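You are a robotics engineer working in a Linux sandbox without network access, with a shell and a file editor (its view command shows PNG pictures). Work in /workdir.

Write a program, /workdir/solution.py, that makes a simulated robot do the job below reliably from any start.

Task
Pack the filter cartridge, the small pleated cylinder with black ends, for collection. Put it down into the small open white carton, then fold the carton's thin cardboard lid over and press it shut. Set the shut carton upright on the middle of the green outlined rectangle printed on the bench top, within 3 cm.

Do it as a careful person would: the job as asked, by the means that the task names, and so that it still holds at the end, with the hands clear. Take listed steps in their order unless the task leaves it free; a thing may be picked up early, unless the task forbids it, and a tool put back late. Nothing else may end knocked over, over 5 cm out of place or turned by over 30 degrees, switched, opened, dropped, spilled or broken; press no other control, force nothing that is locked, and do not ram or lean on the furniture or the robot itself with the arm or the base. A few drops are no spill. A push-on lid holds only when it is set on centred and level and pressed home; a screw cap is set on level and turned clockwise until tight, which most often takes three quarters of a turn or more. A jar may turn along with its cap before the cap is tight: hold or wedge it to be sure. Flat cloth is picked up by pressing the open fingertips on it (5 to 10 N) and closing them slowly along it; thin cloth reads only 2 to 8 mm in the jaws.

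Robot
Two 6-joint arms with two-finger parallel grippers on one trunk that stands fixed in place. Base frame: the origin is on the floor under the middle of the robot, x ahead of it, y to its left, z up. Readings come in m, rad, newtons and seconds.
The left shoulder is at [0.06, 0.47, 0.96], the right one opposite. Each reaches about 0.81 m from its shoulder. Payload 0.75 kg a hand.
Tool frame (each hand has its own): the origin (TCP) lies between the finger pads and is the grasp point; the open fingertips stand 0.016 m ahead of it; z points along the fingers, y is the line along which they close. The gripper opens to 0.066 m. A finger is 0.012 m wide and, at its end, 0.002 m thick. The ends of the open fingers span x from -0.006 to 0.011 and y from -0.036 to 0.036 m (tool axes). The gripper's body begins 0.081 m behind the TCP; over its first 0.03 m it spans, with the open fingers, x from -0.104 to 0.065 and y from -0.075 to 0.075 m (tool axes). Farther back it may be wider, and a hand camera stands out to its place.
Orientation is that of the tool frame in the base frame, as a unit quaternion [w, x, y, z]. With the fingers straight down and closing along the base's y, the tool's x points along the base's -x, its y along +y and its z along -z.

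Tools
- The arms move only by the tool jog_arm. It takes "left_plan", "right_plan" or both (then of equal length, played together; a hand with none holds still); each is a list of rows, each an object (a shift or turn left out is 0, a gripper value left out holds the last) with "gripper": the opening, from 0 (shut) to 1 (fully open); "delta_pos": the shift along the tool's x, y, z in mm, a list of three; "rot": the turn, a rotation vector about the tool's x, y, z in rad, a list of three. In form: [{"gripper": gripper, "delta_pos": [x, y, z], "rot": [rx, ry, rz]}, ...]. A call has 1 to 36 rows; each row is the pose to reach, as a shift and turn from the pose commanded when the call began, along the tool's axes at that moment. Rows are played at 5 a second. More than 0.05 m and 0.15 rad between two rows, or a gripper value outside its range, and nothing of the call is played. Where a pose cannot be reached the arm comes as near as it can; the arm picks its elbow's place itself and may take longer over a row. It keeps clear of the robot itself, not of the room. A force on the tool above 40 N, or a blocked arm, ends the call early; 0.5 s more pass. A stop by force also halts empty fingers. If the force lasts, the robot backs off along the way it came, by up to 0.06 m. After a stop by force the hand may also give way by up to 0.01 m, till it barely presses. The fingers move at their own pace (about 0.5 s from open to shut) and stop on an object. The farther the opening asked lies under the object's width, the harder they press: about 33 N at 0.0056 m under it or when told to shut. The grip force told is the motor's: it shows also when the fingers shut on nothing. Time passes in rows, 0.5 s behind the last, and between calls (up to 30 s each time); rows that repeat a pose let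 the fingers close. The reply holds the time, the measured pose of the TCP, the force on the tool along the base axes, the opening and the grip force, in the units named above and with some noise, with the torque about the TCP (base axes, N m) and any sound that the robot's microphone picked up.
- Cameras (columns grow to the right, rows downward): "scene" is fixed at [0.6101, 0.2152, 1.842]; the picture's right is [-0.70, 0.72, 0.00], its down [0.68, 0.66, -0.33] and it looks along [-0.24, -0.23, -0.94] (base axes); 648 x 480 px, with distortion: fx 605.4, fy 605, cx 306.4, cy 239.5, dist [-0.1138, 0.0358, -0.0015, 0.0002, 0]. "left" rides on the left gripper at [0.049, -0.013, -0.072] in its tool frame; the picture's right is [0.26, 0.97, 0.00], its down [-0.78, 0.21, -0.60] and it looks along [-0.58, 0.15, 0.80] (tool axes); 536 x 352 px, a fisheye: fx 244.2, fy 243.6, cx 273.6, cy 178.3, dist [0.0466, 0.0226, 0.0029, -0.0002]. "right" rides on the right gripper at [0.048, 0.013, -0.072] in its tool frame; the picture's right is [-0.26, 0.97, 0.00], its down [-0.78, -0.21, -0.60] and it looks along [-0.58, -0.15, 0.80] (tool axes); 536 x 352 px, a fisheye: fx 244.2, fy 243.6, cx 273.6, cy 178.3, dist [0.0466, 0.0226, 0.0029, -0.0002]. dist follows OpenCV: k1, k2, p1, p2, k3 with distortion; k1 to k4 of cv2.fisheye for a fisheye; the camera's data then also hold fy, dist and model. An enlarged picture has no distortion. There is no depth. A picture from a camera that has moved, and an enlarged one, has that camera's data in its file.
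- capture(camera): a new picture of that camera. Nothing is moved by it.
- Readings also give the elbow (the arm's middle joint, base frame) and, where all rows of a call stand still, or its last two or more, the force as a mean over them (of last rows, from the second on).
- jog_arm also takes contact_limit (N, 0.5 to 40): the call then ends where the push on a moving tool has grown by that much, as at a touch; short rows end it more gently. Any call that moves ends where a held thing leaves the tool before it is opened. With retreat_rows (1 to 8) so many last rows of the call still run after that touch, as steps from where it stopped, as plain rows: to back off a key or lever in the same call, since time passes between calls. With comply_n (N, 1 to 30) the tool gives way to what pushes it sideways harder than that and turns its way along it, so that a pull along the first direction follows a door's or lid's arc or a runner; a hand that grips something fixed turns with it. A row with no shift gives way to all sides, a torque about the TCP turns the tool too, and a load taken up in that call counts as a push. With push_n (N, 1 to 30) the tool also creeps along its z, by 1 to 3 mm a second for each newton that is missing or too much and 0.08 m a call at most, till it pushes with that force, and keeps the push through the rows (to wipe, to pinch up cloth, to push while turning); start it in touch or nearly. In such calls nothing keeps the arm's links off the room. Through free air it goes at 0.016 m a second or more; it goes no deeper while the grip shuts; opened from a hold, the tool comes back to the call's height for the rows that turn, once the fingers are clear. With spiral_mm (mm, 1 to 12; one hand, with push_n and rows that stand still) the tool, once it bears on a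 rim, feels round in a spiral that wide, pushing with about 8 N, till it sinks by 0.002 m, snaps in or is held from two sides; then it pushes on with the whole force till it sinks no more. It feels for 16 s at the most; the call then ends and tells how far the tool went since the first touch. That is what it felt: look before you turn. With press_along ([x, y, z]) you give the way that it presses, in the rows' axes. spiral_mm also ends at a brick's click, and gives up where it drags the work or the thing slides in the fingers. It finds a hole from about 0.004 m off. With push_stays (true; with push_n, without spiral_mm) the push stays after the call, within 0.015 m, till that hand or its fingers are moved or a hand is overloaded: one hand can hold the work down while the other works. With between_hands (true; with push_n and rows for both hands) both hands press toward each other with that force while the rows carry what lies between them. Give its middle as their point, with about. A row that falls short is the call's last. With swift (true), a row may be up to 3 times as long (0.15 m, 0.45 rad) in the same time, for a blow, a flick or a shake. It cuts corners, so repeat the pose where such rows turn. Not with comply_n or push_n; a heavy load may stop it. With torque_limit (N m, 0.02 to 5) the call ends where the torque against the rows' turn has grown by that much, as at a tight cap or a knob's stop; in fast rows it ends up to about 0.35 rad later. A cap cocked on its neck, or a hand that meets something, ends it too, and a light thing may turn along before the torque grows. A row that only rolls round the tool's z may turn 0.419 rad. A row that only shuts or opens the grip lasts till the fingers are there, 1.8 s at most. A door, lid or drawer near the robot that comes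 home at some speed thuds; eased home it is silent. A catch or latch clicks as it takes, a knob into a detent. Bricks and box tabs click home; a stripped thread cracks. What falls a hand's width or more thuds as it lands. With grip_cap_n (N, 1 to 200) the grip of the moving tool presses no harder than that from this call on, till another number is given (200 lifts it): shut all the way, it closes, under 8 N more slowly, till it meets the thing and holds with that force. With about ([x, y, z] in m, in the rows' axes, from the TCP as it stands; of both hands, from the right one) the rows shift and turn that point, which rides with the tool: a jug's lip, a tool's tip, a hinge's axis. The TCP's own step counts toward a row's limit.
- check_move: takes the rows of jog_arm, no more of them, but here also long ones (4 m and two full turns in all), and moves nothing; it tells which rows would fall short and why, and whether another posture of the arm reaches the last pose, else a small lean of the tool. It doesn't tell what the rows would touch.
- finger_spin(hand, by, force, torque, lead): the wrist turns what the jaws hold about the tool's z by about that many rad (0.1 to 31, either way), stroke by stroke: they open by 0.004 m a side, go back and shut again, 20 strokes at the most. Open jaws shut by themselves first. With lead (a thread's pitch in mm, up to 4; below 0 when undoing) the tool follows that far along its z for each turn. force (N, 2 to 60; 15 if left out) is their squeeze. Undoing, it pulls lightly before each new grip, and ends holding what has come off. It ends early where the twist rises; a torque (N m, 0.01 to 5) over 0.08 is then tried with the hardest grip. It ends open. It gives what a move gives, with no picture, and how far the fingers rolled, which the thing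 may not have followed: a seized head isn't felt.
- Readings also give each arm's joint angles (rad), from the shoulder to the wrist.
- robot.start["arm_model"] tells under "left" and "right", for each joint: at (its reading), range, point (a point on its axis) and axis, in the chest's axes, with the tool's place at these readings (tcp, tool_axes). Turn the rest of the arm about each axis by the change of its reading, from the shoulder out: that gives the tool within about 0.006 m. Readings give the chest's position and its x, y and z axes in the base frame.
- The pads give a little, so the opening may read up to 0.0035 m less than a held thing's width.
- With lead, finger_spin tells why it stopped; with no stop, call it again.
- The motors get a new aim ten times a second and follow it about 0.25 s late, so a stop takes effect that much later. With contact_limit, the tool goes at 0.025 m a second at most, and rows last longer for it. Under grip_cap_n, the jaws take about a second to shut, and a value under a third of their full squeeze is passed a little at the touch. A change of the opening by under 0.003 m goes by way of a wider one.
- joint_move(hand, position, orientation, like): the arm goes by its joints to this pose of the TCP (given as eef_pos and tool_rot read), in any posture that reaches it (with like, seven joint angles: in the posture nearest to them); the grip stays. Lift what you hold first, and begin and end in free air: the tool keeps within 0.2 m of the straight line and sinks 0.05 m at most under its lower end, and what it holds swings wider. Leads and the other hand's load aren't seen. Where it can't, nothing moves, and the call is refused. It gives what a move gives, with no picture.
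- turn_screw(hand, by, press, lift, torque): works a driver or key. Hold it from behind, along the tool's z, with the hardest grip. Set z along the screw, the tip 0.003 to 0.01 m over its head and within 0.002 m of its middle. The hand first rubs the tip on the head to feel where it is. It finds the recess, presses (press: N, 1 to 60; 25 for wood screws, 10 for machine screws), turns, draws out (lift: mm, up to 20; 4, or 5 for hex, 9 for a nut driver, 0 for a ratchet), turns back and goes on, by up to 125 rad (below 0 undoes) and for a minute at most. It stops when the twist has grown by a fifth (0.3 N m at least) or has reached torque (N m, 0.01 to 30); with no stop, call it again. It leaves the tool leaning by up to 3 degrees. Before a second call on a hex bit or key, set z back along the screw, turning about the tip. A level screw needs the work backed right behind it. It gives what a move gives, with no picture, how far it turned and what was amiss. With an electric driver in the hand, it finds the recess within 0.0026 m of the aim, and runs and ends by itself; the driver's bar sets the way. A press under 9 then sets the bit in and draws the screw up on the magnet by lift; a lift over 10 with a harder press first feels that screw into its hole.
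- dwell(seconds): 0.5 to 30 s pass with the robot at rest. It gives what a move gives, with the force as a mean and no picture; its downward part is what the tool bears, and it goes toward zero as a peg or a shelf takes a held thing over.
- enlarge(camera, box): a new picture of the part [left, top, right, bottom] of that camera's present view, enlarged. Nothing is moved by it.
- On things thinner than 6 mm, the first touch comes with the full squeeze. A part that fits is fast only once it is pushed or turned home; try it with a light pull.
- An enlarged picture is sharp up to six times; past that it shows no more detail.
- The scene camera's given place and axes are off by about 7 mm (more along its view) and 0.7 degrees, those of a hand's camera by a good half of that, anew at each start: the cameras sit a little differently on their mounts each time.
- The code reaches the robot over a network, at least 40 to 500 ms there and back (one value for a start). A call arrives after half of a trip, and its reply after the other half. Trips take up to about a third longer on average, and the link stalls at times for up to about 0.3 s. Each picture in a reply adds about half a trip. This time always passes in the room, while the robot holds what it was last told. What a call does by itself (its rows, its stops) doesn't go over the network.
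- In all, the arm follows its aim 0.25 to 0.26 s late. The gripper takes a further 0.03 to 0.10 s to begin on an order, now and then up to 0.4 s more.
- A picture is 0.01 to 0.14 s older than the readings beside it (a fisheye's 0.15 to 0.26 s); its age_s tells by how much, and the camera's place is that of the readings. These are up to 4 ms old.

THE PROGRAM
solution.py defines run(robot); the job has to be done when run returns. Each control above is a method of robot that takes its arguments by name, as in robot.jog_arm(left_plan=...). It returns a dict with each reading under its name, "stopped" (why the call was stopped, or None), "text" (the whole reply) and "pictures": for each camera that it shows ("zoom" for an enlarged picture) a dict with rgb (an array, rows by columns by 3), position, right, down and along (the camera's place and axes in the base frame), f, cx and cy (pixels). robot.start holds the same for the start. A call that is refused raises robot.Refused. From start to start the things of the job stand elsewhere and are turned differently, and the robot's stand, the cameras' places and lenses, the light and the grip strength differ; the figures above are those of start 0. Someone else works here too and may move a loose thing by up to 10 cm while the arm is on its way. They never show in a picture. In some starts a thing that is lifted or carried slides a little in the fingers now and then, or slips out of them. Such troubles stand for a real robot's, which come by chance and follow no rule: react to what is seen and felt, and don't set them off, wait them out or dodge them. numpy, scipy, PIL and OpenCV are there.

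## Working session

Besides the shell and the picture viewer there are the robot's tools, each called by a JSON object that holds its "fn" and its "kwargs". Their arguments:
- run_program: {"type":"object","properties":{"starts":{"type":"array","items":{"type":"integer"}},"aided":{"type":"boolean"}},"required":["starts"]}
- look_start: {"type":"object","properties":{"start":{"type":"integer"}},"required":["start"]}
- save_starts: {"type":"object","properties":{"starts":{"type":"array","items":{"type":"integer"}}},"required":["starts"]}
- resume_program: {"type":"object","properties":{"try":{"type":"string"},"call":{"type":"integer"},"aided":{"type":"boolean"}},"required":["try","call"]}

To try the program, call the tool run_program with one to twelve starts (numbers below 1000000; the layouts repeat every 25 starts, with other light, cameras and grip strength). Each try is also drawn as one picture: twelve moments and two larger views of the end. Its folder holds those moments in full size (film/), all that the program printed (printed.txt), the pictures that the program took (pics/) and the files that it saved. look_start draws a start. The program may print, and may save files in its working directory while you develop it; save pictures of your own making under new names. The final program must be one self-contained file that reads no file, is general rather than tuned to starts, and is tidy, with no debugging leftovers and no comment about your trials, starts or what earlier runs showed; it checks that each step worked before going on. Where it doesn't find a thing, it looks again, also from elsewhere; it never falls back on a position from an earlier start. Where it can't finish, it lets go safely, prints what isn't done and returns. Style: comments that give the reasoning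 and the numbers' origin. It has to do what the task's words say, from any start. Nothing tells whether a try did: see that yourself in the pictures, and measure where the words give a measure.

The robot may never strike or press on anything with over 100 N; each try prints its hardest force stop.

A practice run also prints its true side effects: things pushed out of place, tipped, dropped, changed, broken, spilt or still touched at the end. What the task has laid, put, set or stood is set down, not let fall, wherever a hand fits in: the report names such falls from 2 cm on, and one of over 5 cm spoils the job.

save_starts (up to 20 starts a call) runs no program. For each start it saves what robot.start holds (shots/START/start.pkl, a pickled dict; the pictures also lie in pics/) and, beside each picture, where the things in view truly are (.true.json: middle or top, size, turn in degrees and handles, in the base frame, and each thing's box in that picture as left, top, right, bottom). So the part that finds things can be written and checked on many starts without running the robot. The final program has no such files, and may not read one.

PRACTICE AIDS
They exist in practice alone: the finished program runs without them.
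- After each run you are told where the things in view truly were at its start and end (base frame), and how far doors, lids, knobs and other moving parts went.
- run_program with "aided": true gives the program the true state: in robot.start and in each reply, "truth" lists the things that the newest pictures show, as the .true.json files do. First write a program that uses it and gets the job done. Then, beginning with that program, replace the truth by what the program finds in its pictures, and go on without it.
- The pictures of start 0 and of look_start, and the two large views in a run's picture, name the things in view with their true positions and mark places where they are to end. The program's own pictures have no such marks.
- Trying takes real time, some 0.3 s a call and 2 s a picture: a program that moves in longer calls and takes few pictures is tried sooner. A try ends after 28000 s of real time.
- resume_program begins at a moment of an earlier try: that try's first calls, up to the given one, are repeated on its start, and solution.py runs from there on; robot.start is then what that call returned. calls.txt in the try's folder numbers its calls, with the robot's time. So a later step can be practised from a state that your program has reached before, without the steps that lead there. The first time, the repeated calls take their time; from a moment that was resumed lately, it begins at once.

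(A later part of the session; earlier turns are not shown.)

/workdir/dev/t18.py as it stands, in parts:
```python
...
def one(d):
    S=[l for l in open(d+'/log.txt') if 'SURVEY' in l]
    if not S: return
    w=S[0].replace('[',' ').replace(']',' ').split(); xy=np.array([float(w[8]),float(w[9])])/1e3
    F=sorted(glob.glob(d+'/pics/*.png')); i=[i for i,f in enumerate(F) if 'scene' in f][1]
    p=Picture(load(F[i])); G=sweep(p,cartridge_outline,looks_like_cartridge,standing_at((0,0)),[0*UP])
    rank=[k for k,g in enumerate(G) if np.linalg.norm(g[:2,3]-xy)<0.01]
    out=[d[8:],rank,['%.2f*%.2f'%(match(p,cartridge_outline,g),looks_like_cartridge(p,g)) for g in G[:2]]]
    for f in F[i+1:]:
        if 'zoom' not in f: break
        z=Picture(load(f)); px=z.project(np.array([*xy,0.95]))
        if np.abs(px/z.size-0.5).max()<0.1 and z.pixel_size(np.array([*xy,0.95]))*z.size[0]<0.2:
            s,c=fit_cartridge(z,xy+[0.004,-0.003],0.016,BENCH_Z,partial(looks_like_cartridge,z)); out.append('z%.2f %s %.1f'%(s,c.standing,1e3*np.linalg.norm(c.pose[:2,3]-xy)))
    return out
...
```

View /workdir/runs/030_start210/film.png

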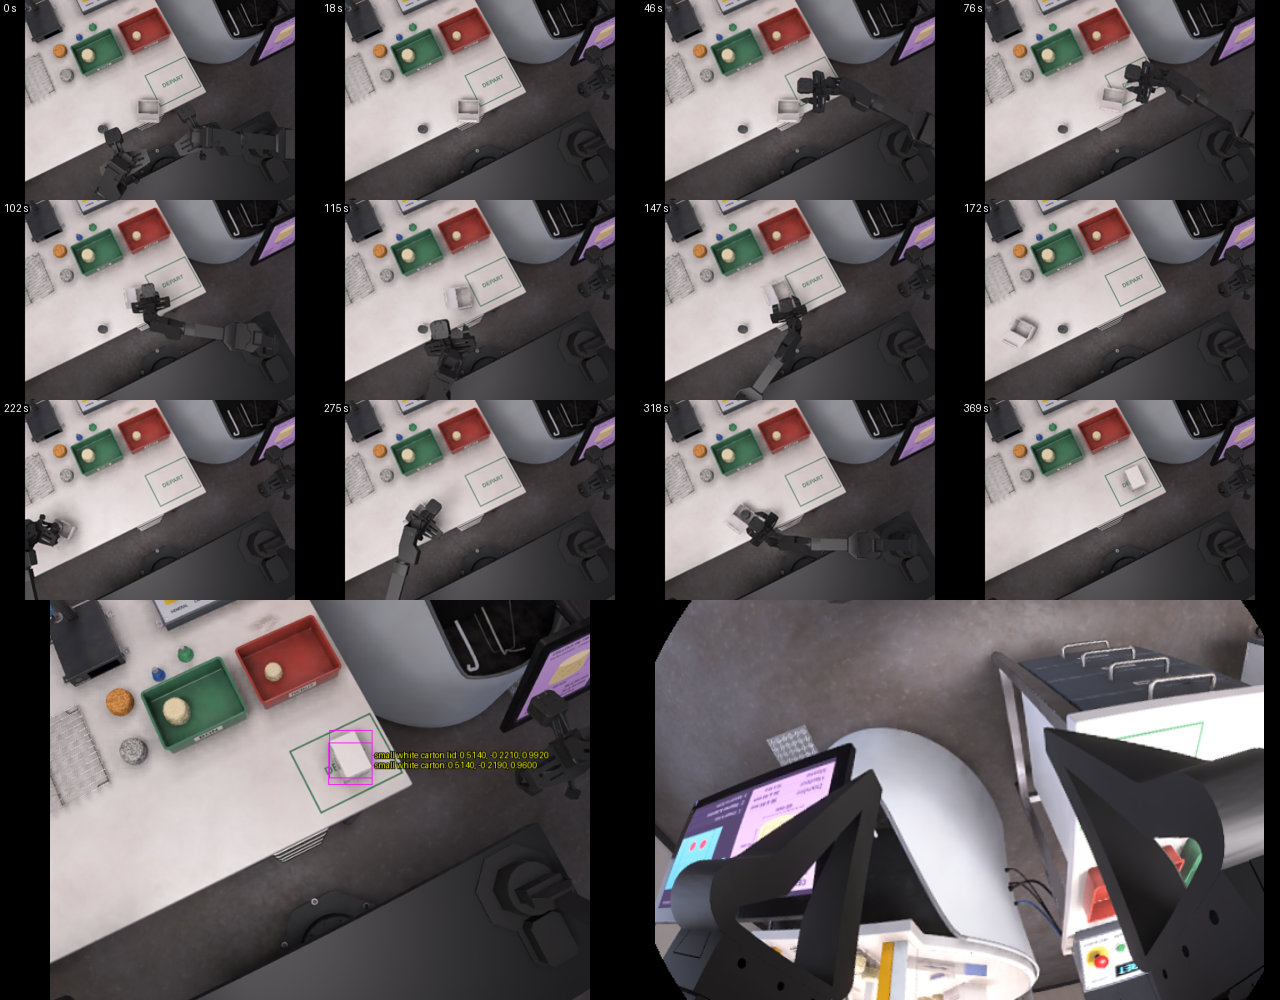

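{"fn": "run_program", "kwargs": {"starts": [212,213,214,215,216,217,218,219,220,221,222,223]}}

```text
start 212: the program ran to its end; ended at 224 s after 147 calls; force stops 0; side effects: none; picture: runs/031_start212/film.png
truly, at the start (base frame, m): filter cartridge middle [0.332, 0.166, 0.955], turned 41.0 degrees; small white carton top [0.49, 0.188, 0.934], turned -3.0 degrees; small white carton lid middle [0.493, 0.238, 1.016], turned to 130.0 degrees (shut 0.0, open 150.0); small white carton middle [0.49, 0.188, 0.96], turned -3.0 degrees; green pick-up mark top [0.415, -0.115, 0.93], turned -90.0 degrees; pass tray middle [0.65, 0.193, 0.955], turned -90.0 degrees; ash grey dummy cheese middle [0.62, 0.368, 0.947], turned -90.0 degrees; round dummy cheese middle [0.66, 0.238, 0.954], turned -90.0 degrees; top right drawer middle [0.479, 0.055, 0.798], slid to 0.0 (shut 0.0, open 0.38)
truly, at the end (base frame, m): small white carton top [0.419, -0.115, 0.934], turned 16.0 degrees; small white carton lid middle [0.419, -0.117, 0.992], turned to -0.0 degrees (shut 0.0, open 150.0); small white carton middle [0.419, -0.115, 0.96], turned 16.0 degrees; green pick-up mark top [0.415, -0.115, 0.93], turned -90.0 degrees; ash grey dummy cheese middle [0.62, 0.368, 0.947], turned -90.0 degrees; round dummy cheese middle [0.635, 0.643, 0.963], turned -90.0 degrees
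truly, parts that move: small white carton lid turns from 0 (shut) to 150 (open) degrees: 130 at the start, -0 to 130 on the way, -0 at the end; top right drawer slides from 0 (shut) to 380 (open) mm: 0 at the start, 0 to 0 on the way, 0 at the end; second right drawer slides from 0 (shut) to 380 (open) mm: 0 at the start, 0 to 0 on the way, 0 at the end; gauge power key slides from 0 (shut) to 2 (open) mm: -0 at the start, -0 to -0 on the way, -0 at the end
Moving the carton with the left hand.
Looking again: the left hand does not find the carton where it was.
Moving the carton with the left hand.
Putting the cartridge in with the left hand.
Folding the lid over.
Setting the carton on the rectangle.
Done: the shut carton stands 4 mm from the rectangle's middle.

start 213: the program ran to its end; ended at 230 s after 143 calls; force stops 0; side effects: none; picture: runs/031_start213/film.png
truly, at the start (base frame, m): filter cartridge middle [0.458, 0.145, 0.955], turned 66.0 degrees; small white carton top [0.416, 0.055, 0.934], turned -23.0 degrees; small white carton lid middle [0.435, 0.101, 1.016], turned to 130.0 degrees (shut 0.0, open 150.0); small white carton middle [0.416, 0.055, 0.96], turned -23.0 degrees; green pick-up mark top [0.465, -0.165, 0.93], turned -90.0 degrees; undersized dummy cheese middle [0.649, -0.11, 0.947], turned -90.0 degrees; reject tray middle [0.649, -0.15, 0.955], turned -90.0 degrees; top right drawer middle [0.529, 0.005, 0.798], slid to 0.0 (shut 0.0, open 0.38); ash grey dummy cheese middle [0.619, 0.265, 0.947], turned -90.0 degrees; pass tray middle [0.649, 0.09, 0.955], turned -90.0 degrees; round dummy cheese middle [0.659, 0.135, 0.954], turned -90.0 degrees
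truly, at the end (base frame, m): small white carton top [0.459, -0.172, 0.934], turned -16.0 degrees; small white carton lid middle [0.458, -0.173, 0.992], turned to -0.0 degrees (shut 0.0, open 150.0); small white carton middle [0.459, -0.172, 0.96], turned -16.0 degrees; green pick-up mark top [0.465, -0.165, 0.93], turned -90.0 degrees; ash grey dummy cheese middle [0.619, 0.265, 0.947], turned -90.0 degrees; wire rack middle [0.684, 0.47, 0.936], turned -89.0 degrees
truly, parts that move: small white carton lid turns from 0 (shut) to 150 (open) degrees: 130 at the start, -0 to 130.1 on the way, -0 at the end; top right drawer slides from 0 (shut) to 380 (open) mm: 0 at the start, 0 to 0 on the way, 0 at the end; second right drawer slides from 0 (shut) to 380 (open) mm: 0 at the start, 0 to 0 on the way, 0 at the end
Moving the carton with the left hand.
Putting the cartridge in with the left hand.
Moving the carton with the left hand.
Folding the lid over.
Setting the carton on the rectangle.
Done: the shut carton stands 10 mm from the rectangle's middle.

start 214: the program ran to its end; ended at 202 s after 124 calls; force stops 0; side effects: none; picture: runs/031_start214/film.png
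truly, at the start (base frame, m): filter cartridge middle [0.32, 0.217, 0.955], turned -31.0 degrees; small white carton top [0.355, -0.026, 0.934], turned 98.0 degrees; small white carton lid middle [0.305, -0.033, 1.016], turned to 130.0 degrees (shut 0.0, open 150.0); small white carton middle [0.355, -0.026, 0.96], turned 98.0 degrees; green pick-up mark top [0.365, -0.215, 0.93], turned -90.0 degrees; ash grey dummy cheese middle [0.57, 0.187, 0.947], turned -90.0 degrees; top right drawer middle [0.429, -0.045, 0.798], slid to 0.0 (shut 0.0, open 0.38); undersized dummy cheese middle [0.6, -0.189, 0.947], turned -90.0 degrees; round dummy cheese middle [0.61, 0.056, 0.954], turned -90.0 degrees; pass tray middle [0.6, 0.011, 0.955], turned -90.0 degrees; reject tray middle [0.6, -0.229, 0.955], turned -90.0 degrees
truly, at the end (base frame, m): small white carton top [0.366, -0.215, 0.934], turned 91.0 degrees; small white carton lid middle [0.368, -0.215, 0.992], turned to -0.0 degrees (shut 0.0, open 150.0); small white carton middle [0.366, -0.215, 0.96], turned 91.0 degrees; green pick-up mark top [0.365, -0.215, 0.93], turned -90.0 degrees; round dummy cheese middle [0.585, 0.462, 0.963], turned -90.0 degrees; tall white dummy cheese middle [0.56, 0.612, 0.959], turned -90.0 degrees; wire rack middle [0.635, 0.392, 0.936], turned -89.0 degrees; round dummy cheese middle [0.685, 0.457, 0.962], turned -60.0 degrees; reject tray middle [0.6, -0.229, 0.955], turned -90.0 degrees; ash grey dummy cheese middle [0.57, 0.187, 0.947], turned -90.0 degrees
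truly, parts that move: small white carton lid turns from 0 (shut) to 150 (open) degrees: 130 at the start, -0 to 130.2 on the way, -0 at the end; top right drawer slides from 0 (shut) to 380 (open) mm: 0 at the start, 0 to 0 on the way, 0 at the end; second right drawer slides from 0 (shut) to 380 (open) mm: 0 at the start, 0 to 0 on the way, 0 at the end
Moving the carton with the left hand.
Putting the cartridge in with the left hand.
Folding the lid over.
Setting the carton on the rectangle.
Done: the shut carton stands 2 mm from the rectangle's middle.

start 215: the program ran to its end; ended at 208 s after 120 calls; force stops 0; side effects: none; picture: runs/031_start215/film.png
truly, at the start (base frame, m): filter cartridge middle [0.357, 0.262, 0.955], turned 127.0 degrees; small white carton top [0.452, -0.002, 0.934], turned -118.0 degrees; small white carton lid middle [0.496, -0.026, 1.016], turned to 130.0 degrees (shut 0.0, open 150.0); small white carton middle [0.452, -0.002, 0.96], turned -118.0 degrees; green pick-up mark top [0.365, -0.065, 0.93], turned -90.0 degrees; top right drawer middle [0.429, 0.105, 0.798], slid to 0.0 (shut 0.0, open 0.38); reject tray middle [0.6, -0.076, 0.955], turned -90.0 degrees; undersized dummy cheese middle [0.6, -0.036, 0.947], turned -90.0 degrees; pass tray middle [0.6, 0.164, 0.955], turned -90.0 degrees; round dummy cheese middle [0.61, 0.209, 0.954], turned -90.0 degrees; ash grey dummy cheese middle [0.57, 0.339, 0.947], turned -90.0 degrees
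truly, at the end (base frame, m): small white carton top [0.366, -0.065, 0.934], turned 90.0 degrees; small white carton lid middle [0.368, -0.065, 0.992], turned to -0.0 degrees (shut 0.0, open 150.0); small white carton middle [0.366, -0.065, 0.96], turned 90.0 degrees; green pick-up mark top [0.365, -0.065, 0.93], turned -90.0 degrees; ash grey dummy cheese middle [0.57, 0.339, 0.947], turned -90.0 degrees; round dummy cheese middle [0.585, 0.614, 0.963], turned -90.0 degrees; wire rack middle [0.635, 0.544, 0.936], turned -89.0 degrees; tall white dummy cheese middle [0.56, 0.764, 0.959], turned -90.0 degrees
truly, parts that move: small white carton lid turns from 0 (shut) to 150 (open) degrees: 130 at the start, -0 to 130.1 on the way, -0 at the end; top right drawer slides from 0 (shut) to 380 (open) mm: 0 at the start, 0 to 0 on the way, 0 at the end; second right drawer slides from 0 (shut) to 380 (open) mm: 0 at the start, 0 to 0 on the way, 0 at the end; cell lamp switch turns from 0 (shut) to 90 (open) degrees: 90 at the start, 90 to 90 on the way, 90 at the end; reset button slides from 0 (shut) to 4 (open) mm: -0 at the start, -0 to -0 on the way, -0 at the end; scan button slides from 0 (shut) to 4 (open) mm: -0 at the start, -0 to -0 on the way, -0 at the end; main switch turns from 0 (shut) to 90 (open) degrees: 90 at the start, 90 to 90 on the way, 90 at the end; emergency stop slides from 0 (shut) to 7 (open) mm: 0 at the start, 0 to 0 on the way, 0 at the end
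Moving the carton with the left hand.
Putting the cartridge in with the left hand.
Folding the lid over.
Setting the carton on the rectangle.
Done: the shut carton stands 2 mm from the rectangle's middle.

start 216: the program ran to its end; ended at 231 s after 140 calls; force stops 0; side effects: none; picture: runs/031_start216/film.png
truly, at the start (base frame, m): filter cartridge middle [0.397, 0.133, 0.955], turned 79.0 degrees; small white carton top [0.466, 0.034, 0.934], turned -171.0 degrees; small white carton lid middle [0.474, -0.016, 1.016], turned to 130.0 degrees (shut 0.0, open 150.0); small white carton middle [0.466, 0.034, 0.96], turned -171.0 degrees; green pick-up mark top [0.415, -0.115, 0.93], turned -90.0 degrees; reject tray middle [0.603, -0.1, 0.955], turned -90.0 degrees; undersized dummy cheese middle [0.603, -0.06, 0.947], turned -90.0 degrees; pass tray middle [0.603, 0.14, 0.955], turned -90.0 degrees; round dummy cheese middle [0.613, 0.185, 0.954], turned -90.0 degrees; ash grey dummy cheese middle [0.573, 0.315, 0.947], turned -90.0 degrees; top right drawer middle [0.479, 0.055, 0.798], slid to 0.0 (shut 0.0, open 0.38)
truly, at the end (base frame, m): small white carton top [0.418, -0.115, 0.934], turned 77.0 degrees; small white carton lid middle [0.42, -0.115, 0.992], turned to -0.0 degrees (shut 0.0, open 150.0); small white carton middle [0.418, -0.115, 0.96], turned 77.0 degrees; green pick-up mark top [0.415, -0.115, 0.93], turned -90.0 degrees; round dummy cheese middle [0.588, 0.59, 0.963], turned -90.0 degrees; ash grey dummy cheese middle [0.573, 0.315, 0.947], turned -90.0 degrees; wire rack middle [0.638, 0.52, 0.936], turned -89.0 degrees; tall white dummy cheese middle [0.563, 0.74, 0.959], turned -90.0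 degrees
truly, parts that move: small white carton lid turns from 0 (shut) to 150 (open) degrees: 130 at the start, -0 to 143.9 on the way, -0 at the end; top right drawer slides from 0 (shut) to 380 (open) mm: 0 at the start, 0 to 0 on the way, 0 at the end; second right drawer slides from 0 (shut) to 380 (open) mm: 0 at the start, 0 to 0 on the way, 0 at the end
Moving the carton with the left hand.
Looking again: the left hand does not find the carton where it was.
Putting the cartridge in with the left hand.
Moving the carton with the left hand.
Folding the lid over.
Setting the carton on the rectangle.
Done: the shut carton stands 3 mm from the rectangle's middle.

start 217: the program ran to its end; ended at 214 s after 135 calls; force stops 0; side effects: none; picture: runs/031_start217/film.png
truly, at the start (base frame, m): filter cartridge middle [0.328, 0.209, 0.955], turned 32.0 degrees; small white carton top [0.419, 0.134, 0.934], turned -113.0 degrees; small white carton lid middle [0.465, 0.115, 1.016], turned to 130.0 degrees (shut 0.0, open 150.0); small white carton middle [0.419, 0.134, 0.96], turned -113.0 degrees; green pick-up mark top [0.365, -0.165, 0.93], turned -90.0 degrees; ash grey dummy cheese middle [0.527, 0.265, 0.947], turned -90.0 degrees; round dummy cheese middle [0.567, 0.135, 0.954], turned -90.0 degrees; pass tray middle [0.557, 0.09, 0.955], turned -90.0 degrees; flat orange dummy cheese middle [0.657, 0.25, 0.944], turned -90.0 degrees; top right drawer middle [0.429, 0.005, 0.798], slid to 0.0 (shut 0.0, open 0.38)
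truly, at the end (base frame, m): small white carton top [0.367, -0.163, 0.934], turned 76.0 degrees; small white carton lid middle [0.369, -0.163, 0.992], turned to -0.0 degrees (shut 0.0, open 150.0); small white carton middle [0.367, -0.163, 0.96], turned 76.0 degrees; green pick-up mark top [0.365, -0.165, 0.93], turned -90.0 degrees; round dummy cheese middle [0.542, 0.54, 0.963], turned -90.0 degrees; wire rack middle [0.592, 0.47, 0.936], turned -89.0 degrees; tall white dummy cheese middle [0.517, 0.69, 0.959], turned -90.0 degrees; ash grey dummy cheese middle [0.527, 0.265, 0.947], turned -90.0 degrees; round dummy cheese middle [0.642, 0.535, 0.962], turned -60.0 degrees
truly, parts that move: small white carton lid turns from 0 (shut) to 150 (open) degrees: 130 at the start, -0 to 130 on the way, -0 at the end; top right drawer slides from 0 (shut) to 380 (open) mm: 0 at the start, 0 to 0 on the way, 0 at the end; second right drawer slides from 0 (shut) to 380 (open) mm: 0 at the start, 0 to 0 on the way, 0 at the end
Moving the carton with the left hand.
Looking again: the left hand does not find the carton where it was.
Moving the carton with the left hand.
Putting the cartridge in with the left hand.
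Folding the lid over.
Setting the carton on the rectangle.
Done: the shut carton stands 4 mm from the rectangle's middle.

start 218: the program ran to its end; ended at 221 s after 132 calls; force stops 0; side effects: none; picture: runs/031_start218/film.png
truly, at the start (base frame, m): filter cartridge middle [0.295, 0.178, 0.955], turned 17.0 degrees; small white carton top [0.322, -0.065, 0.934], turned 81.0 degrees; small white carton lid middle [0.272, -0.057, 1.016], turned to 130.0 degrees (shut 0.0, open 150.0); small white carton middle [0.322, -0.065, 0.96], turned 81.0 degrees; green pick-up mark top [0.365, -0.265, 0.93], turned -90.0 degrees; undersized dummy cheese middle [0.558, -0.21, 0.947], turned -90.0 degrees; ash grey dummy cheese middle [0.528, 0.165, 0.947], turned -90.0 degrees; reject tray middle [0.558, -0.25, 0.955], turned -90.0 degrees; round dummy cheese middle [0.568, 0.035, 0.954], turned -90.0 degrees; pass tray middle [0.558, -0.01, 0.955], turned -90.0 degrees; top right drawer middle [0.429, -0.095, 0.798], slid to 0.0 (shut 0.0, open 0.38); flat orange dummy cheese middle [0.658, 0.15, 0.944], turned -90.0 degrees
truly, at the end (base frame, m): small white carton top [0.368, -0.266, 0.934], turned 59.0 degrees; small white carton lid middle [0.37, -0.267, 0.992], turned to -0.0 degrees (shut 0.0, open 150.0); small white carton middle [0.368, -0.266, 0.96], turned 59.0 degrees; green pick-up mark top [0.365, -0.265, 0.93], turned -90.0 degrees; round dummy cheese middle [0.543, 0.44, 0.963], turned -90.0 degrees; tall white dummy cheese middle [0.518, 0.59, 0.959], turned -90.0 degrees; wire rack middle [0.593, 0.37, 0.936], turned -89.0 degrees; round dummy cheese middle [0.643, 0.435, 0.962], turned -60.0 degrees;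 reject tray middle [0.558, -0.25, 0.955], turned -90.0 degrees; undersized dummy cheese middle [0.558, -0.21, 0.947], turned -90.0 degrees; ash grey dummy cheese middle [0.528, 0.165, 0.947], turned -90.0 degrees
truly, parts that move: small white carton lid turns from 0 (shut) to 150 (open) degrees: 130 at the start, -0 to 130.6 on the way, -0 at the end; top right drawer slides from 0 (shut) to 380 (open) mm: 0 at the start, 0 to 0 on the way, 0 at the end; second right drawer slides from 0 (shut) to 380 (open) mm: 0 at the start, 0 to 0 on the way, 0 at the end
Moving the carton with the left hand.
Moving the carton with the left hand.
Putting the cartridge in with the left hand.
Folding the lid over.
Setting the carton on the rectangle.
Done: the shut carton stands 5 mm from the rectangle's middle.

start 219: the program ran to its end; ended at 219 s after 134 calls; force stops 0; side effects: none; picture: runs/031_start219/film.png
truly, at the start (base frame, m): filter cartridge middle [0.347, 0.213, 0.955], turned -59.0 degrees; small white carton top [0.454, 0.11, 0.934], turned -18.0 degrees; small white carton lid middle [0.469, 0.158, 1.016], turned to 130.0 degrees (shut 0.0, open 150.0); small white carton middle [0.454, 0.11, 0.96], turned -18.0 degrees; green pick-up mark top [0.415, -0.215, 0.93], turned -90.0 degrees; ash grey dummy cheese middle [0.581, 0.215, 0.947], turned -90.0 degrees; round dummy cheese middle [0.621, 0.085, 0.954], turned -90.0 degrees; pass tray middle [0.611, 0.04, 0.955], turned -90.0 degrees
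truly, at the end (base frame, m): small white carton top [0.416, -0.216, 0.934], turned 75.0 degrees; small white carton lid middle [0.417, -0.216, 0.992], turned to -0.0 degrees (shut 0.0, open 150.0); small white carton middle [0.416, -0.216, 0.96], turned 75.0 degrees; green pick-up mark top [0.415, -0.215, 0.93], turned -90.0 degrees; round dummy cheese middle [0.596, 0.49, 0.963], turned -90.0 degrees; tall white dummy cheese middle [0.571, 0.64, 0.959], turned -90.0 degrees; wire rack middle [0.646, 0.42, 0.936], turned -89.0 degrees; ash grey dummy cheese middle [0.581, 0.215, 0.947], turned -90.0 degrees; round dummy cheese middle [0.696, 0.485, 0.962], turned -60.0 degrees
truly, parts that move: small white carton lid turns from 0 (shut) to 150 (open) degrees: 130 at the start, -0 to 130 on the way, -0 at the end; top right drawer slides from 0 (shut) to 380 (open) mm: 0 at the start, 0 to 0 on the way, 0 at the end; second right drawer slides from 0 (shut) to 380 (open) mm: 0 at the start, 0 to 0 on the way, 0 at the end
Moving the carton with the left hand.
Looking again: the left hand does not find the carton where it was.
Moving the carton with the left hand.
Putting the cartridge in with the left hand.
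Folding the lid over.
Setting the carton on the rectangle.
Done: the shut carton stands 1 mm from the rectangle's middle.

start 220: the program ran to its end; ended at 242 s after 141 calls; force stops 0; side effects: none; picture: runs/031_start220/film.png
truly, at the start (base frame, m): filter cartridge middle [0.398, 0.122, 0.955], turned -119.0 degrees; small white carton top [0.48, -0.01, 0.934], turned -130.0 degrees; small white carton lid middle [0.519, -0.042, 1.016], turned to 130.0 degrees (shut 0.0, open 150.0); small white carton middle [0.48, -0.01, 0.96], turned -130.0 degrees; green pick-up mark top [0.465, -0.165, 0.93], turned -90.0 degrees; pass tray middle [0.649, 0.09, 0.955], turned -90.0 degrees; round dummy cheese middle [0.659, 0.135, 0.954], turned -90.0 degrees; undersized dummy cheese middle [0.649, -0.11, 0.947], turned -90.0 degrees; reject tray middle [0.649, -0.15, 0.955], turned -90.0 degrees; ash grey dummy cheese middle [0.619, 0.265, 0.947], turned -90.0 degrees; top right drawer middle [0.529, 0.005, 0.798], slid to 0.0 (shut 0.0, open 0.38)
truly, at the end (base frame, m): small white carton lid middle [0.471, -0.168, 0.992], turned to -0.0 degrees (shut 0.0, open 150.0); small white carton middle [0.469, -0.168, 0.96], turned 59.0 degrees; round dummy cheese middle [0.634, 0.54, 0.963], turned -90.0 degrees; tall white dummy cheese middle [0.609, 0.69, 0.959], turned -90.0 degrees; ash grey dummy cheese middle [0.619, 0.265, 0.947], turned -90.0 degrees; wire rack middle [0.684, 0.47, 0.936], turned -89.0 degrees
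truly, parts that move: small white carton lid turns from 0 (shut) to 150 (open) degrees: 130 at the start, -0 to 130.2 on the way, -0 at the end; top right drawer slides from 0 (shut) to 380 (open) mm: 0 at the start, 0 to 0 on the way, 0 at the end; second right drawer slides from 0 (shut) to 380 (open) mm: 0 at the start, 0 to 0 on the way, 0 at the end
Moving the carton with the left hand.
Putting the cartridge in with the left hand.
Moving the carton with the left hand.
Folding the lid over.
Setting the carton on the rectangle.
Done: the shut carton stands 6 mm from the rectangle's middle.

start 221: the program ran to its end; ended at 198 s after 117 calls; force stops 0; side effects: none; picture: runs/031_start221/film.png
truly, at the start (base frame, m): filter cartridge middle [0.28, 0.019, 0.955], turned 35.0 degrees; small white carton top [0.418, 0.078, 0.934], turned 118.0 degrees; small white carton lid middle [0.374, 0.054, 1.016], turned to 130.0 degrees (shut 0.0, open 150.0); small white carton middle [0.418, 0.078, 0.96], turned 118.0 degrees; green pick-up mark top [0.365, -0.165, 0.93], turned -90.0 degrees; ash grey dummy cheese middle [0.57, 0.24, 0.947], turned -90.0 degrees; round dummy cheese middle [0.61, 0.11, 0.954], turned -90.0 degrees; pass tray middle [0.6, 0.065, 0.955], turned -90.0 degrees; undersized dummy cheese middle [0.6, -0.135, 0.947], turned -90.0 degrees; reject tray middle [0.6, -0.175, 0.955], turned -90.0 degrees; top right drawer middle [0.429, 0.005, 0.798], slid to 0.0 (shut 0.0, open 0.38)
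truly, at the end (base frame, m): small white carton top [0.364, -0.169, 0.934], turned 75.0 degrees; small white carton lid middle [0.366, -0.169, 0.992], turned to -0.0 degrees (shut 0.0, open 150.0); small white carton middle [0.364, -0.169, 0.96], turned 75.0 degrees; green pick-up mark top [0.365, -0.165, 0.93], turned -90.0 degrees; round dummy cheese middle [0.585, 0.515, 0.963], turned -90.0 degrees; tall white dummy cheese middle [0.56, 0.665, 0.959], turned -90.0 degrees; wire rack middle [0.635, 0.445, 0.936], turned -89.0 degrees; ash grey dummy cheese middle [0.57, 0.24, 0.947], turned -90.0 degrees; round dummy cheese middle [0.685, 0.51, 0.962], turned -60.0 degrees
truly, parts that move: small white carton lid turns from 0 (shut) to 150 (open) degrees: 130 at the start, -0 to 130.5 on the way, -0 at the end; top right drawer slides from 0 (shut) to 380 (open) mm: 0 at the start, 0 to 0 on the way, 0 at the end; second right drawer slides from 0 (shut) to 380 (open) mm: 0 at the start, 0 to 0 on the way, 0 at the end
Moving the carton with the left hand.
Putting the cartridge in with the left hand.
Folding the lid over.
Setting the carton on the rectangle.
Done: the shut carton stands 3 mm from the rectangle's middle.

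start 222: the program ran to its end; ended at 182 s after 109 calls; force stops 0; side effects: none; picture: runs/031_start222/film.png
truly, at the start (base frame, m): filter cartridge middle [0.332, 0.224, 0.955], turned 24.0 degrees; small white carton top [0.383, -0.048, 0.934], turned -135.0 degrees; small white carton lid middle [0.419, -0.083, 1.016], turned to 130.0 degrees (shut 0.0, open 150.0); small white carton middle [0.383, -0.048, 0.96], turned -135.0 degrees; green pick-up mark top [0.415, -0.115, 0.93], turned -90.0 degrees; top right drawer middle [0.479, 0.055, 0.798], slid to 0.0 (shut 0.0, open 0.38); pass tray middle [0.65, 0.109, 0.955], turned -90.0 degrees; undersized dummy cheese middle [0.65, -0.091, 0.947], turned -90.0 degrees; reject tray middle [0.65, -0.131, 0.955], turned -90.0 degrees; round dummy cheese middle [0.66, 0.154, 0.954], turned -90.0 degrees; ash grey dummy cheese middle [0.62, 0.284, 0.947], turned -90.0 degrees
truly, at the end (base frame, m): small white carton top [0.414, -0.112, 0.934], turned 90.0 degrees; small white carton lid middle [0.415, -0.112, 0.992], turned to -0.0 degrees (shut 0.0, open 150.0); small white carton middle [0.414, -0.112, 0.96], turned 90.0 degrees; green pick-up mark top [0.415, -0.115, 0.93], turned -90.0 degrees; round dummy cheese middle [0.635, 0.559, 0.963], turned -90.0 degrees; ash grey dummy cheese middle [0.62, 0.284, 0.947], turned -90.0 degrees; tall white dummy cheese middle [0.61, 0.709, 0.959], turned -90.0 degrees; wire rack middle [0.685, 0.489, 0.936], turned -89.0 degrees
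truly, parts that move: small white carton lid turns from 0 (shut) to 150 (open) degrees: 130 at the start, -0 to 130.1 on the way, -0 at the end; top right drawer slides from 0 (shut) to 380 (open) mm: 0 at the start, 0 to 0 on the way, 0 at the end; second right drawer slides from 0 (shut) to 380 (open) mm: 0 at the start, 0 to 0 on the way, 0 at the end
Moving the carton with the left hand.
Putting the cartridge in with the left hand.
Folding the lid over.
Setting the carton on the rectangle.
Done: the shut carton stands 1 mm from the rectangle's middle.

start 223: the program ran to its end; ended at 300 s after 182 calls; force stops 0; side effects: none; picture: runs/031_start223/film.png
truly, at the start (base frame, m): filter cartridge middle [0.325, 0.148, 0.955], turned -62.0 degrees; small white carton top [0.296, 0.075, 0.934], turned -5.0 degrees; small white carton lid middle [0.3, 0.125, 1.016], turned to 130.0 degrees (shut 0.0, open 150.0); small white carton middle [0.296, 0.075, 0.96], turned -5.0 degrees; green pick-up mark top [0.365, -0.165, 0.93], turned -90.0 degrees; ash grey dummy cheese middle [0.515, 0.265, 0.947], turned -90.0 degrees; round dummy cheese middle [0.555, 0.135, 0.954], turned -90.0 degrees; pass tray middle [0.545, 0.09, 0.955], turned -90.0 degrees; flat orange dummy cheese middle [0.645, 0.25, 0.944], turned -90.0 degrees; top right drawer middle [0.429, 0.005, 0.798], slid to 0.0 (shut 0.0, open 0.38); wire rack middle [0.58, 0.47, 0.936], turned -89.0 degrees
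truly, at the end (base frame, m): small white carton top [0.36, -0.168, 0.934], turned 15.0 degrees; small white carton lid middle [0.361, -0.169, 0.992], turned to -0.0 degrees (shut 0.0, open 150.0); small white carton middle [0.36, -0.168, 0.96], turned 15.0 degrees; green pick-up mark top [0.365, -0.165, 0.93], turned -90.0 degrees; wire rack middle [0.58, 0.47, 0.936], turned -89.0 degrees; ash grey dummy cheese middle [0.515, 0.265, 0.947], turned -90.0 degrees
truly, parts that move: small white carton lid turns from 0 (shut) to 150 (open) degrees: 130 at the start, -0 to 130.3 on the way, -0 at the end; top right drawer slides from 0 (shut) to 380 (open) mm: 0 at the start, 0 to 0 on the way, 0 at the end; second right drawer slides from 0 (shut) to 380 (open) mm: 0 at the start, 0 to 0 on the way, 0 at the end
Moving the carton with the left hand.
Moving the carton with the right hand.
Moving the cartridge with the left hand.
Putting the cartridge in with the left hand.
Folding the lid over.
Setting the carton on the rectangle.
Done: the shut carton stands 6 mm from the rectangle's middle.
```

```bash
cd /workdir; ls runs/030_start210; ls runs/030_start210/pics | tail -30; tail -30 runs/030_start210/calls.txt | cut -c1-200
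```

```text
calls.txt
film
film.png
pics
printed.txt
solution.py
190_scene.json
190_scene.png
191_zoom.json
191_zoom.png
192_zoom.json
192_zoom.png
196_right.json
196_right.png
197_zoom.json
197_zoom.png
204_right.json
204_right.png
205_zoom.json
205_zoom.png
210_right.json
210_right.png
211_zoom.json
211_zoom.png
218_left.json
218_left.png
219_zoom.json
219_zoom.png
227_right.json
227_right.png
228_zoom.json
228_zoom.png
240_scene.json
240_scene.png
241_zoom.json
241_zoom.png
181 312.6 s dwell
182 312.9 s capture
183 313.5 s enlarge
184 316.2 s jog_arm
185 317.9 s jog_arm
186 320.1 s joint_move
187 322.3 s jog_arm
188 323.6 s dwell
189 324.0 s capture
190 324.6 s enlarge
191 327.3 s jog_arm
192 329.2 s jog_arm
193 335.3 s jog_arm
194 336.8 s jog_arm
195 338.7 s jog_arm
196 340.1 s dwell
197 340.5 s capture
198 341.1 s enlarge
199 343.5 s jog_arm
200 345.5 s joint_move
201 347.4 s jog_arm
202 355.5 s jog_arm
203 357.2 s jog_arm
204 359.1 s jog_arm
205 360.8 s jog_arm
206 362.7 s jog_arm
207 364.8 s jog_arm
208 367.4 s joint_move
209 367.8 s capture
210 368.5 s enlarge
```

```bash
cd /workdir; cat > dev/t40.py <<'E'
import glob, os, sys, cv2, numpy as np, re
runs = sorted(sum((glob.glob(f'runs/{p}') for p in sys.argv[2:]), []))
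tiles=[]
for r in runs:
    pics=sorted(glob.glob(r+'/pics/*.png'), key=lambda p:int(os.path.basename(p).split('_')[0]))
    names=[os.path.basename(p).split('_')[1][:-4] for p in pics]
    il=max(i for i,n in enumerate(names) if n=='left')
    a=cv2.imread(pics[il+1]); b=cv2.imread(pics[-1])
    def fit(im):
        s=200/max(im.shape[:2]); im=cv2.resize(im,None,fx=s,fy=s,interpolation=cv2.INTER_AREA)
        o=np.zeros((200,200,3),np.uint8); o[:im.shape[0],:im.shape[1]]=im[:200,:200]; return o
    t=np.hstack([fit(a),fit(b)]); cv2.putText(t,r[-3:],(3,16),0,0.55,(0,0,255),2); tiles.append(t)
while len(tiles)%4: tiles.append(np.zeros_like(tiles[0]))
cv2.imwrite(sys.argv[1],np.vstack([np.hstack(tiles[i:i+4]) for i in range(0,len(tiles),4)]))
E
python dev/t40.py dev/check_final.png '030*' '031*'; for d in runs/030_* runs/031_*; do cmp -s $d/solution.py solution.py || echo differs $d; done; echo same-check done
```

```text
same-check done
```

View /workdir/dev/check_final.png

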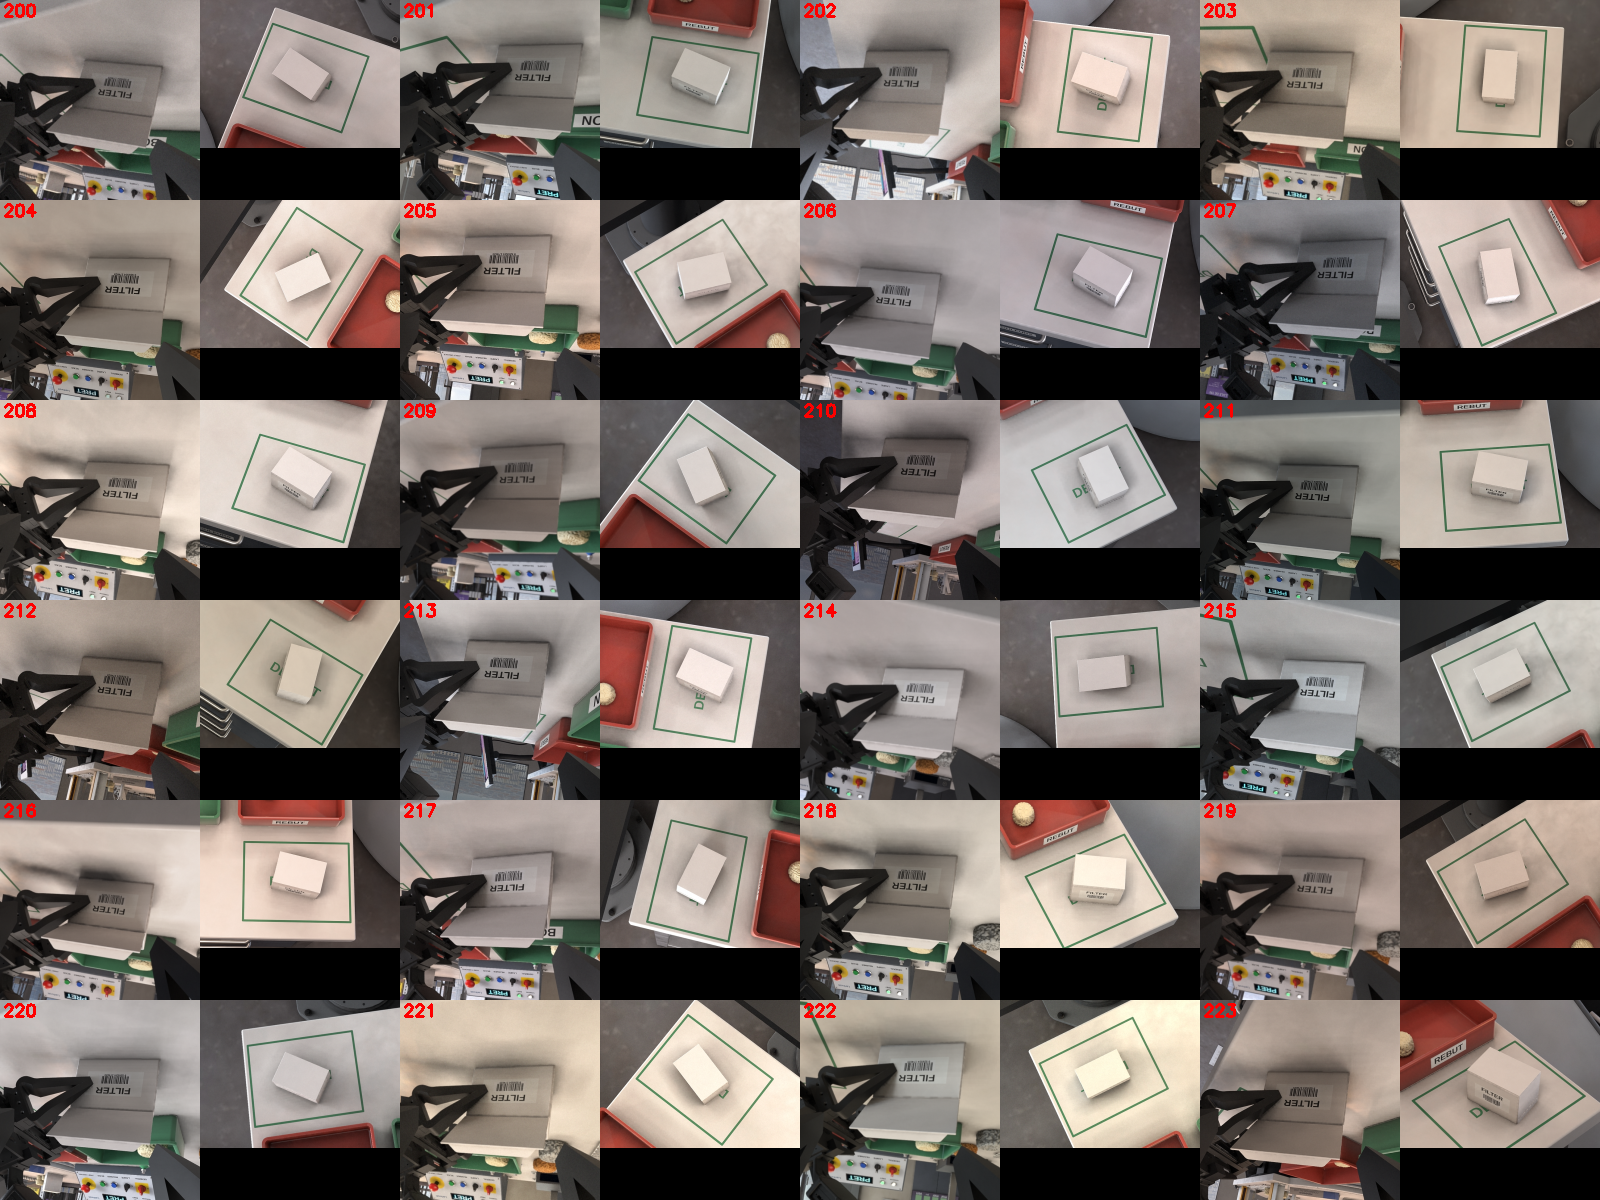

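```bash
cd /workdir; cat > dev/t41.py <<'E'
import glob, os, sys, cv2, numpy as np
runs = sorted(sum((glob.glob(f'runs/{p}') for p in sys.argv[2:]), []))
tiles=[]
for r in runs:
    pics=sorted(glob.glob(r+'/pics/*.png'), key=lambda p:int(os.path.basename(p).split('_')[0]))
    names=[os.path.basename(p).split('_')[1][:-4] for p in pics]
    il=max(i for i,n in enumerate(names) if n=='left')
    isc=max(i for i,n in enumerate(names[:il]) if n=='scene')
    ir=min(i for i,n in enumerate(names) if n=='right' and i>isc)
    a=cv2.imread(pics[ir-1]); b=cv2.imread(pics[ir+1])
    def fit(im):
        s=200/max(im.shape[:2]); im=cv2.resize(im,None,fx=s,fy=s,interpolation=cv2.INTER_AREA)
        o=np.zeros((170,200,3),np.uint8); im=im[:170,:200]; o[:im.shape[0],:im.shape[1]]=im; return o
    t=np.hstack([fit(a),fit(b)]); cv2.putText(t,r[-3:],(3,16),0,0.55,(0,0,255),2); tiles.append(t)
while len(tiles)%4: tiles.append(np.zeros_like(tiles[0]))
cv2.imwrite(sys.argv[1],np.vstack([np.hstack(tiles[i:i+4]) for i in range(0,len(tiles),4)]))
E
python dev/t41.py dev/check_inside.png '030*' '031*'
```

```text
(no output)
```

View /workdir/dev/check_inside.png

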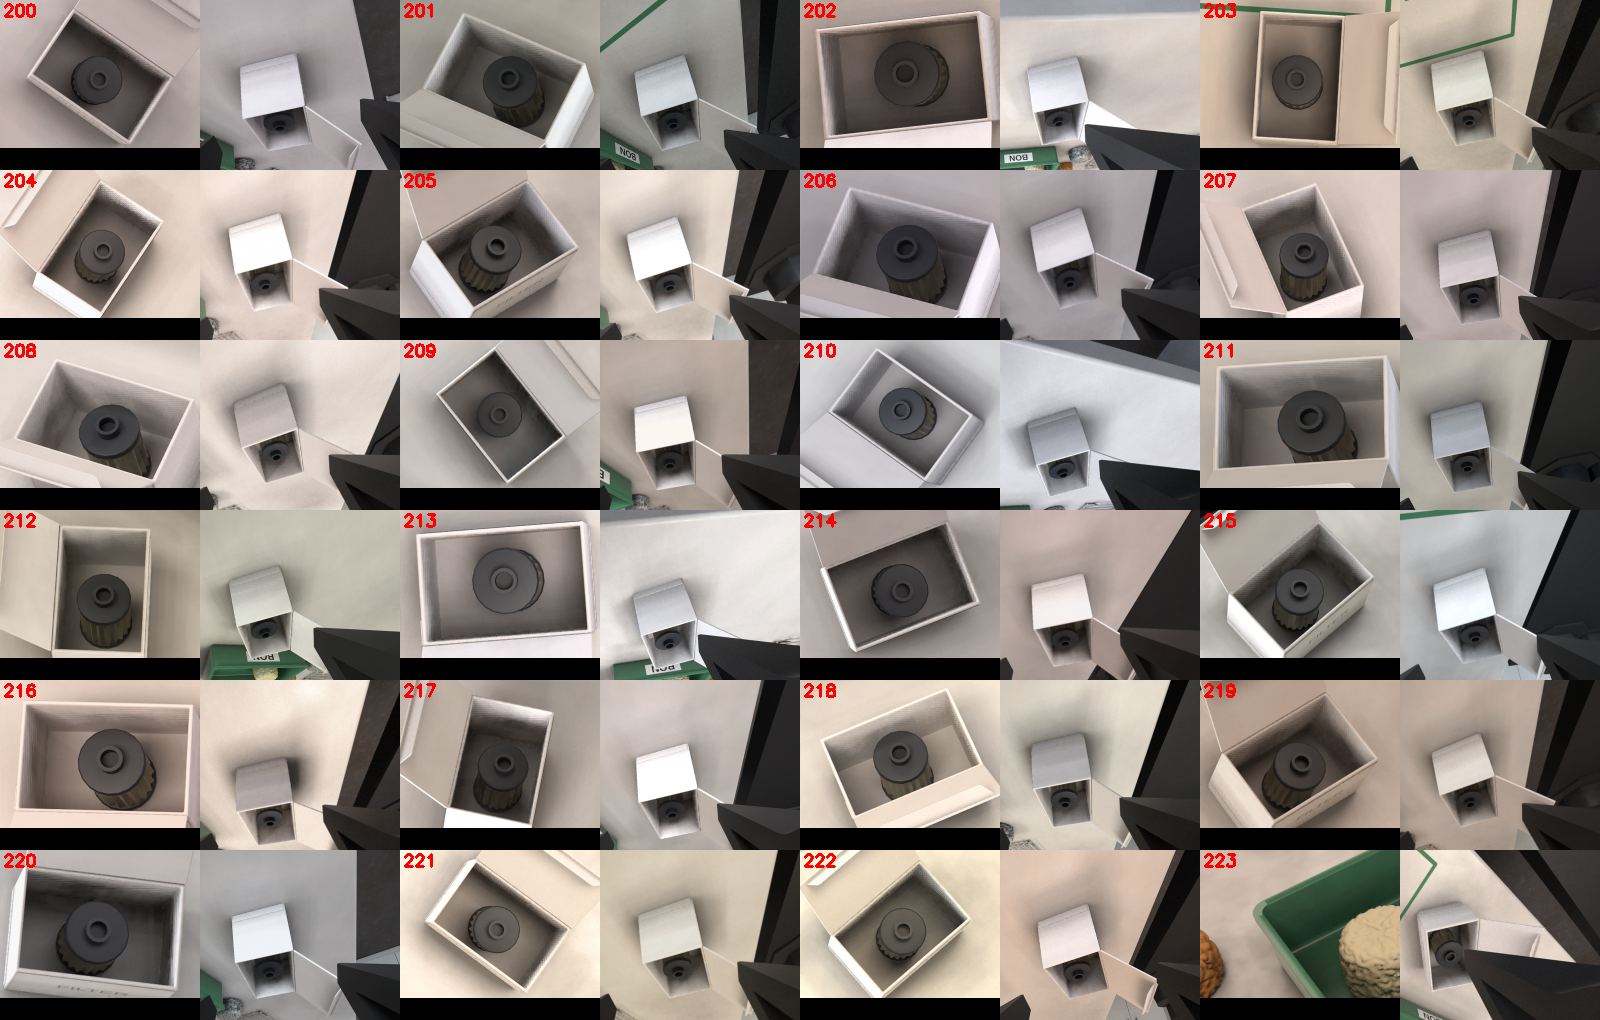

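```bash
cd /workdir; cat > dev/t42.py <<'E'
import glob, os, sys, cv2, numpy as np
rows=[]
for s in sys.argv[2:]:
    r=glob.glob(f'runs/03*_start{s}')[0]
    pics=sorted(glob.glob(r+'/pics/*_scene.png'), key=lambda p:int(os.path.basename(p).split('_')[0]))
    pics=[p for p in pics if not os.path.basename(p).startswith('000')][1:4]
    t=[]
    for p in pics:
        im=cv2.resize(cv2.imread(p),None,fx=0.42,fy=0.42,interpolation=cv2.INTER_AREA)
        cv2.putText(im,f'{s} {os.path.basename(p)[:3]}',(3,16),0,0.55,(0,0,255),2); t.append(im)
    rows.append(np.hstack(t))
while len(rows)%2: rows.append(np.zeros_like(rows[0]))
cv2.imwrite(sys.argv[1],np.vstack([np.hstack(rows[i:i+2]) for i in range(0,len(rows),2)]))
E
python dev/t42.py dev/check_shoves.png 200 204 206 210 212 216 217 219
```

```text
(no output)
```

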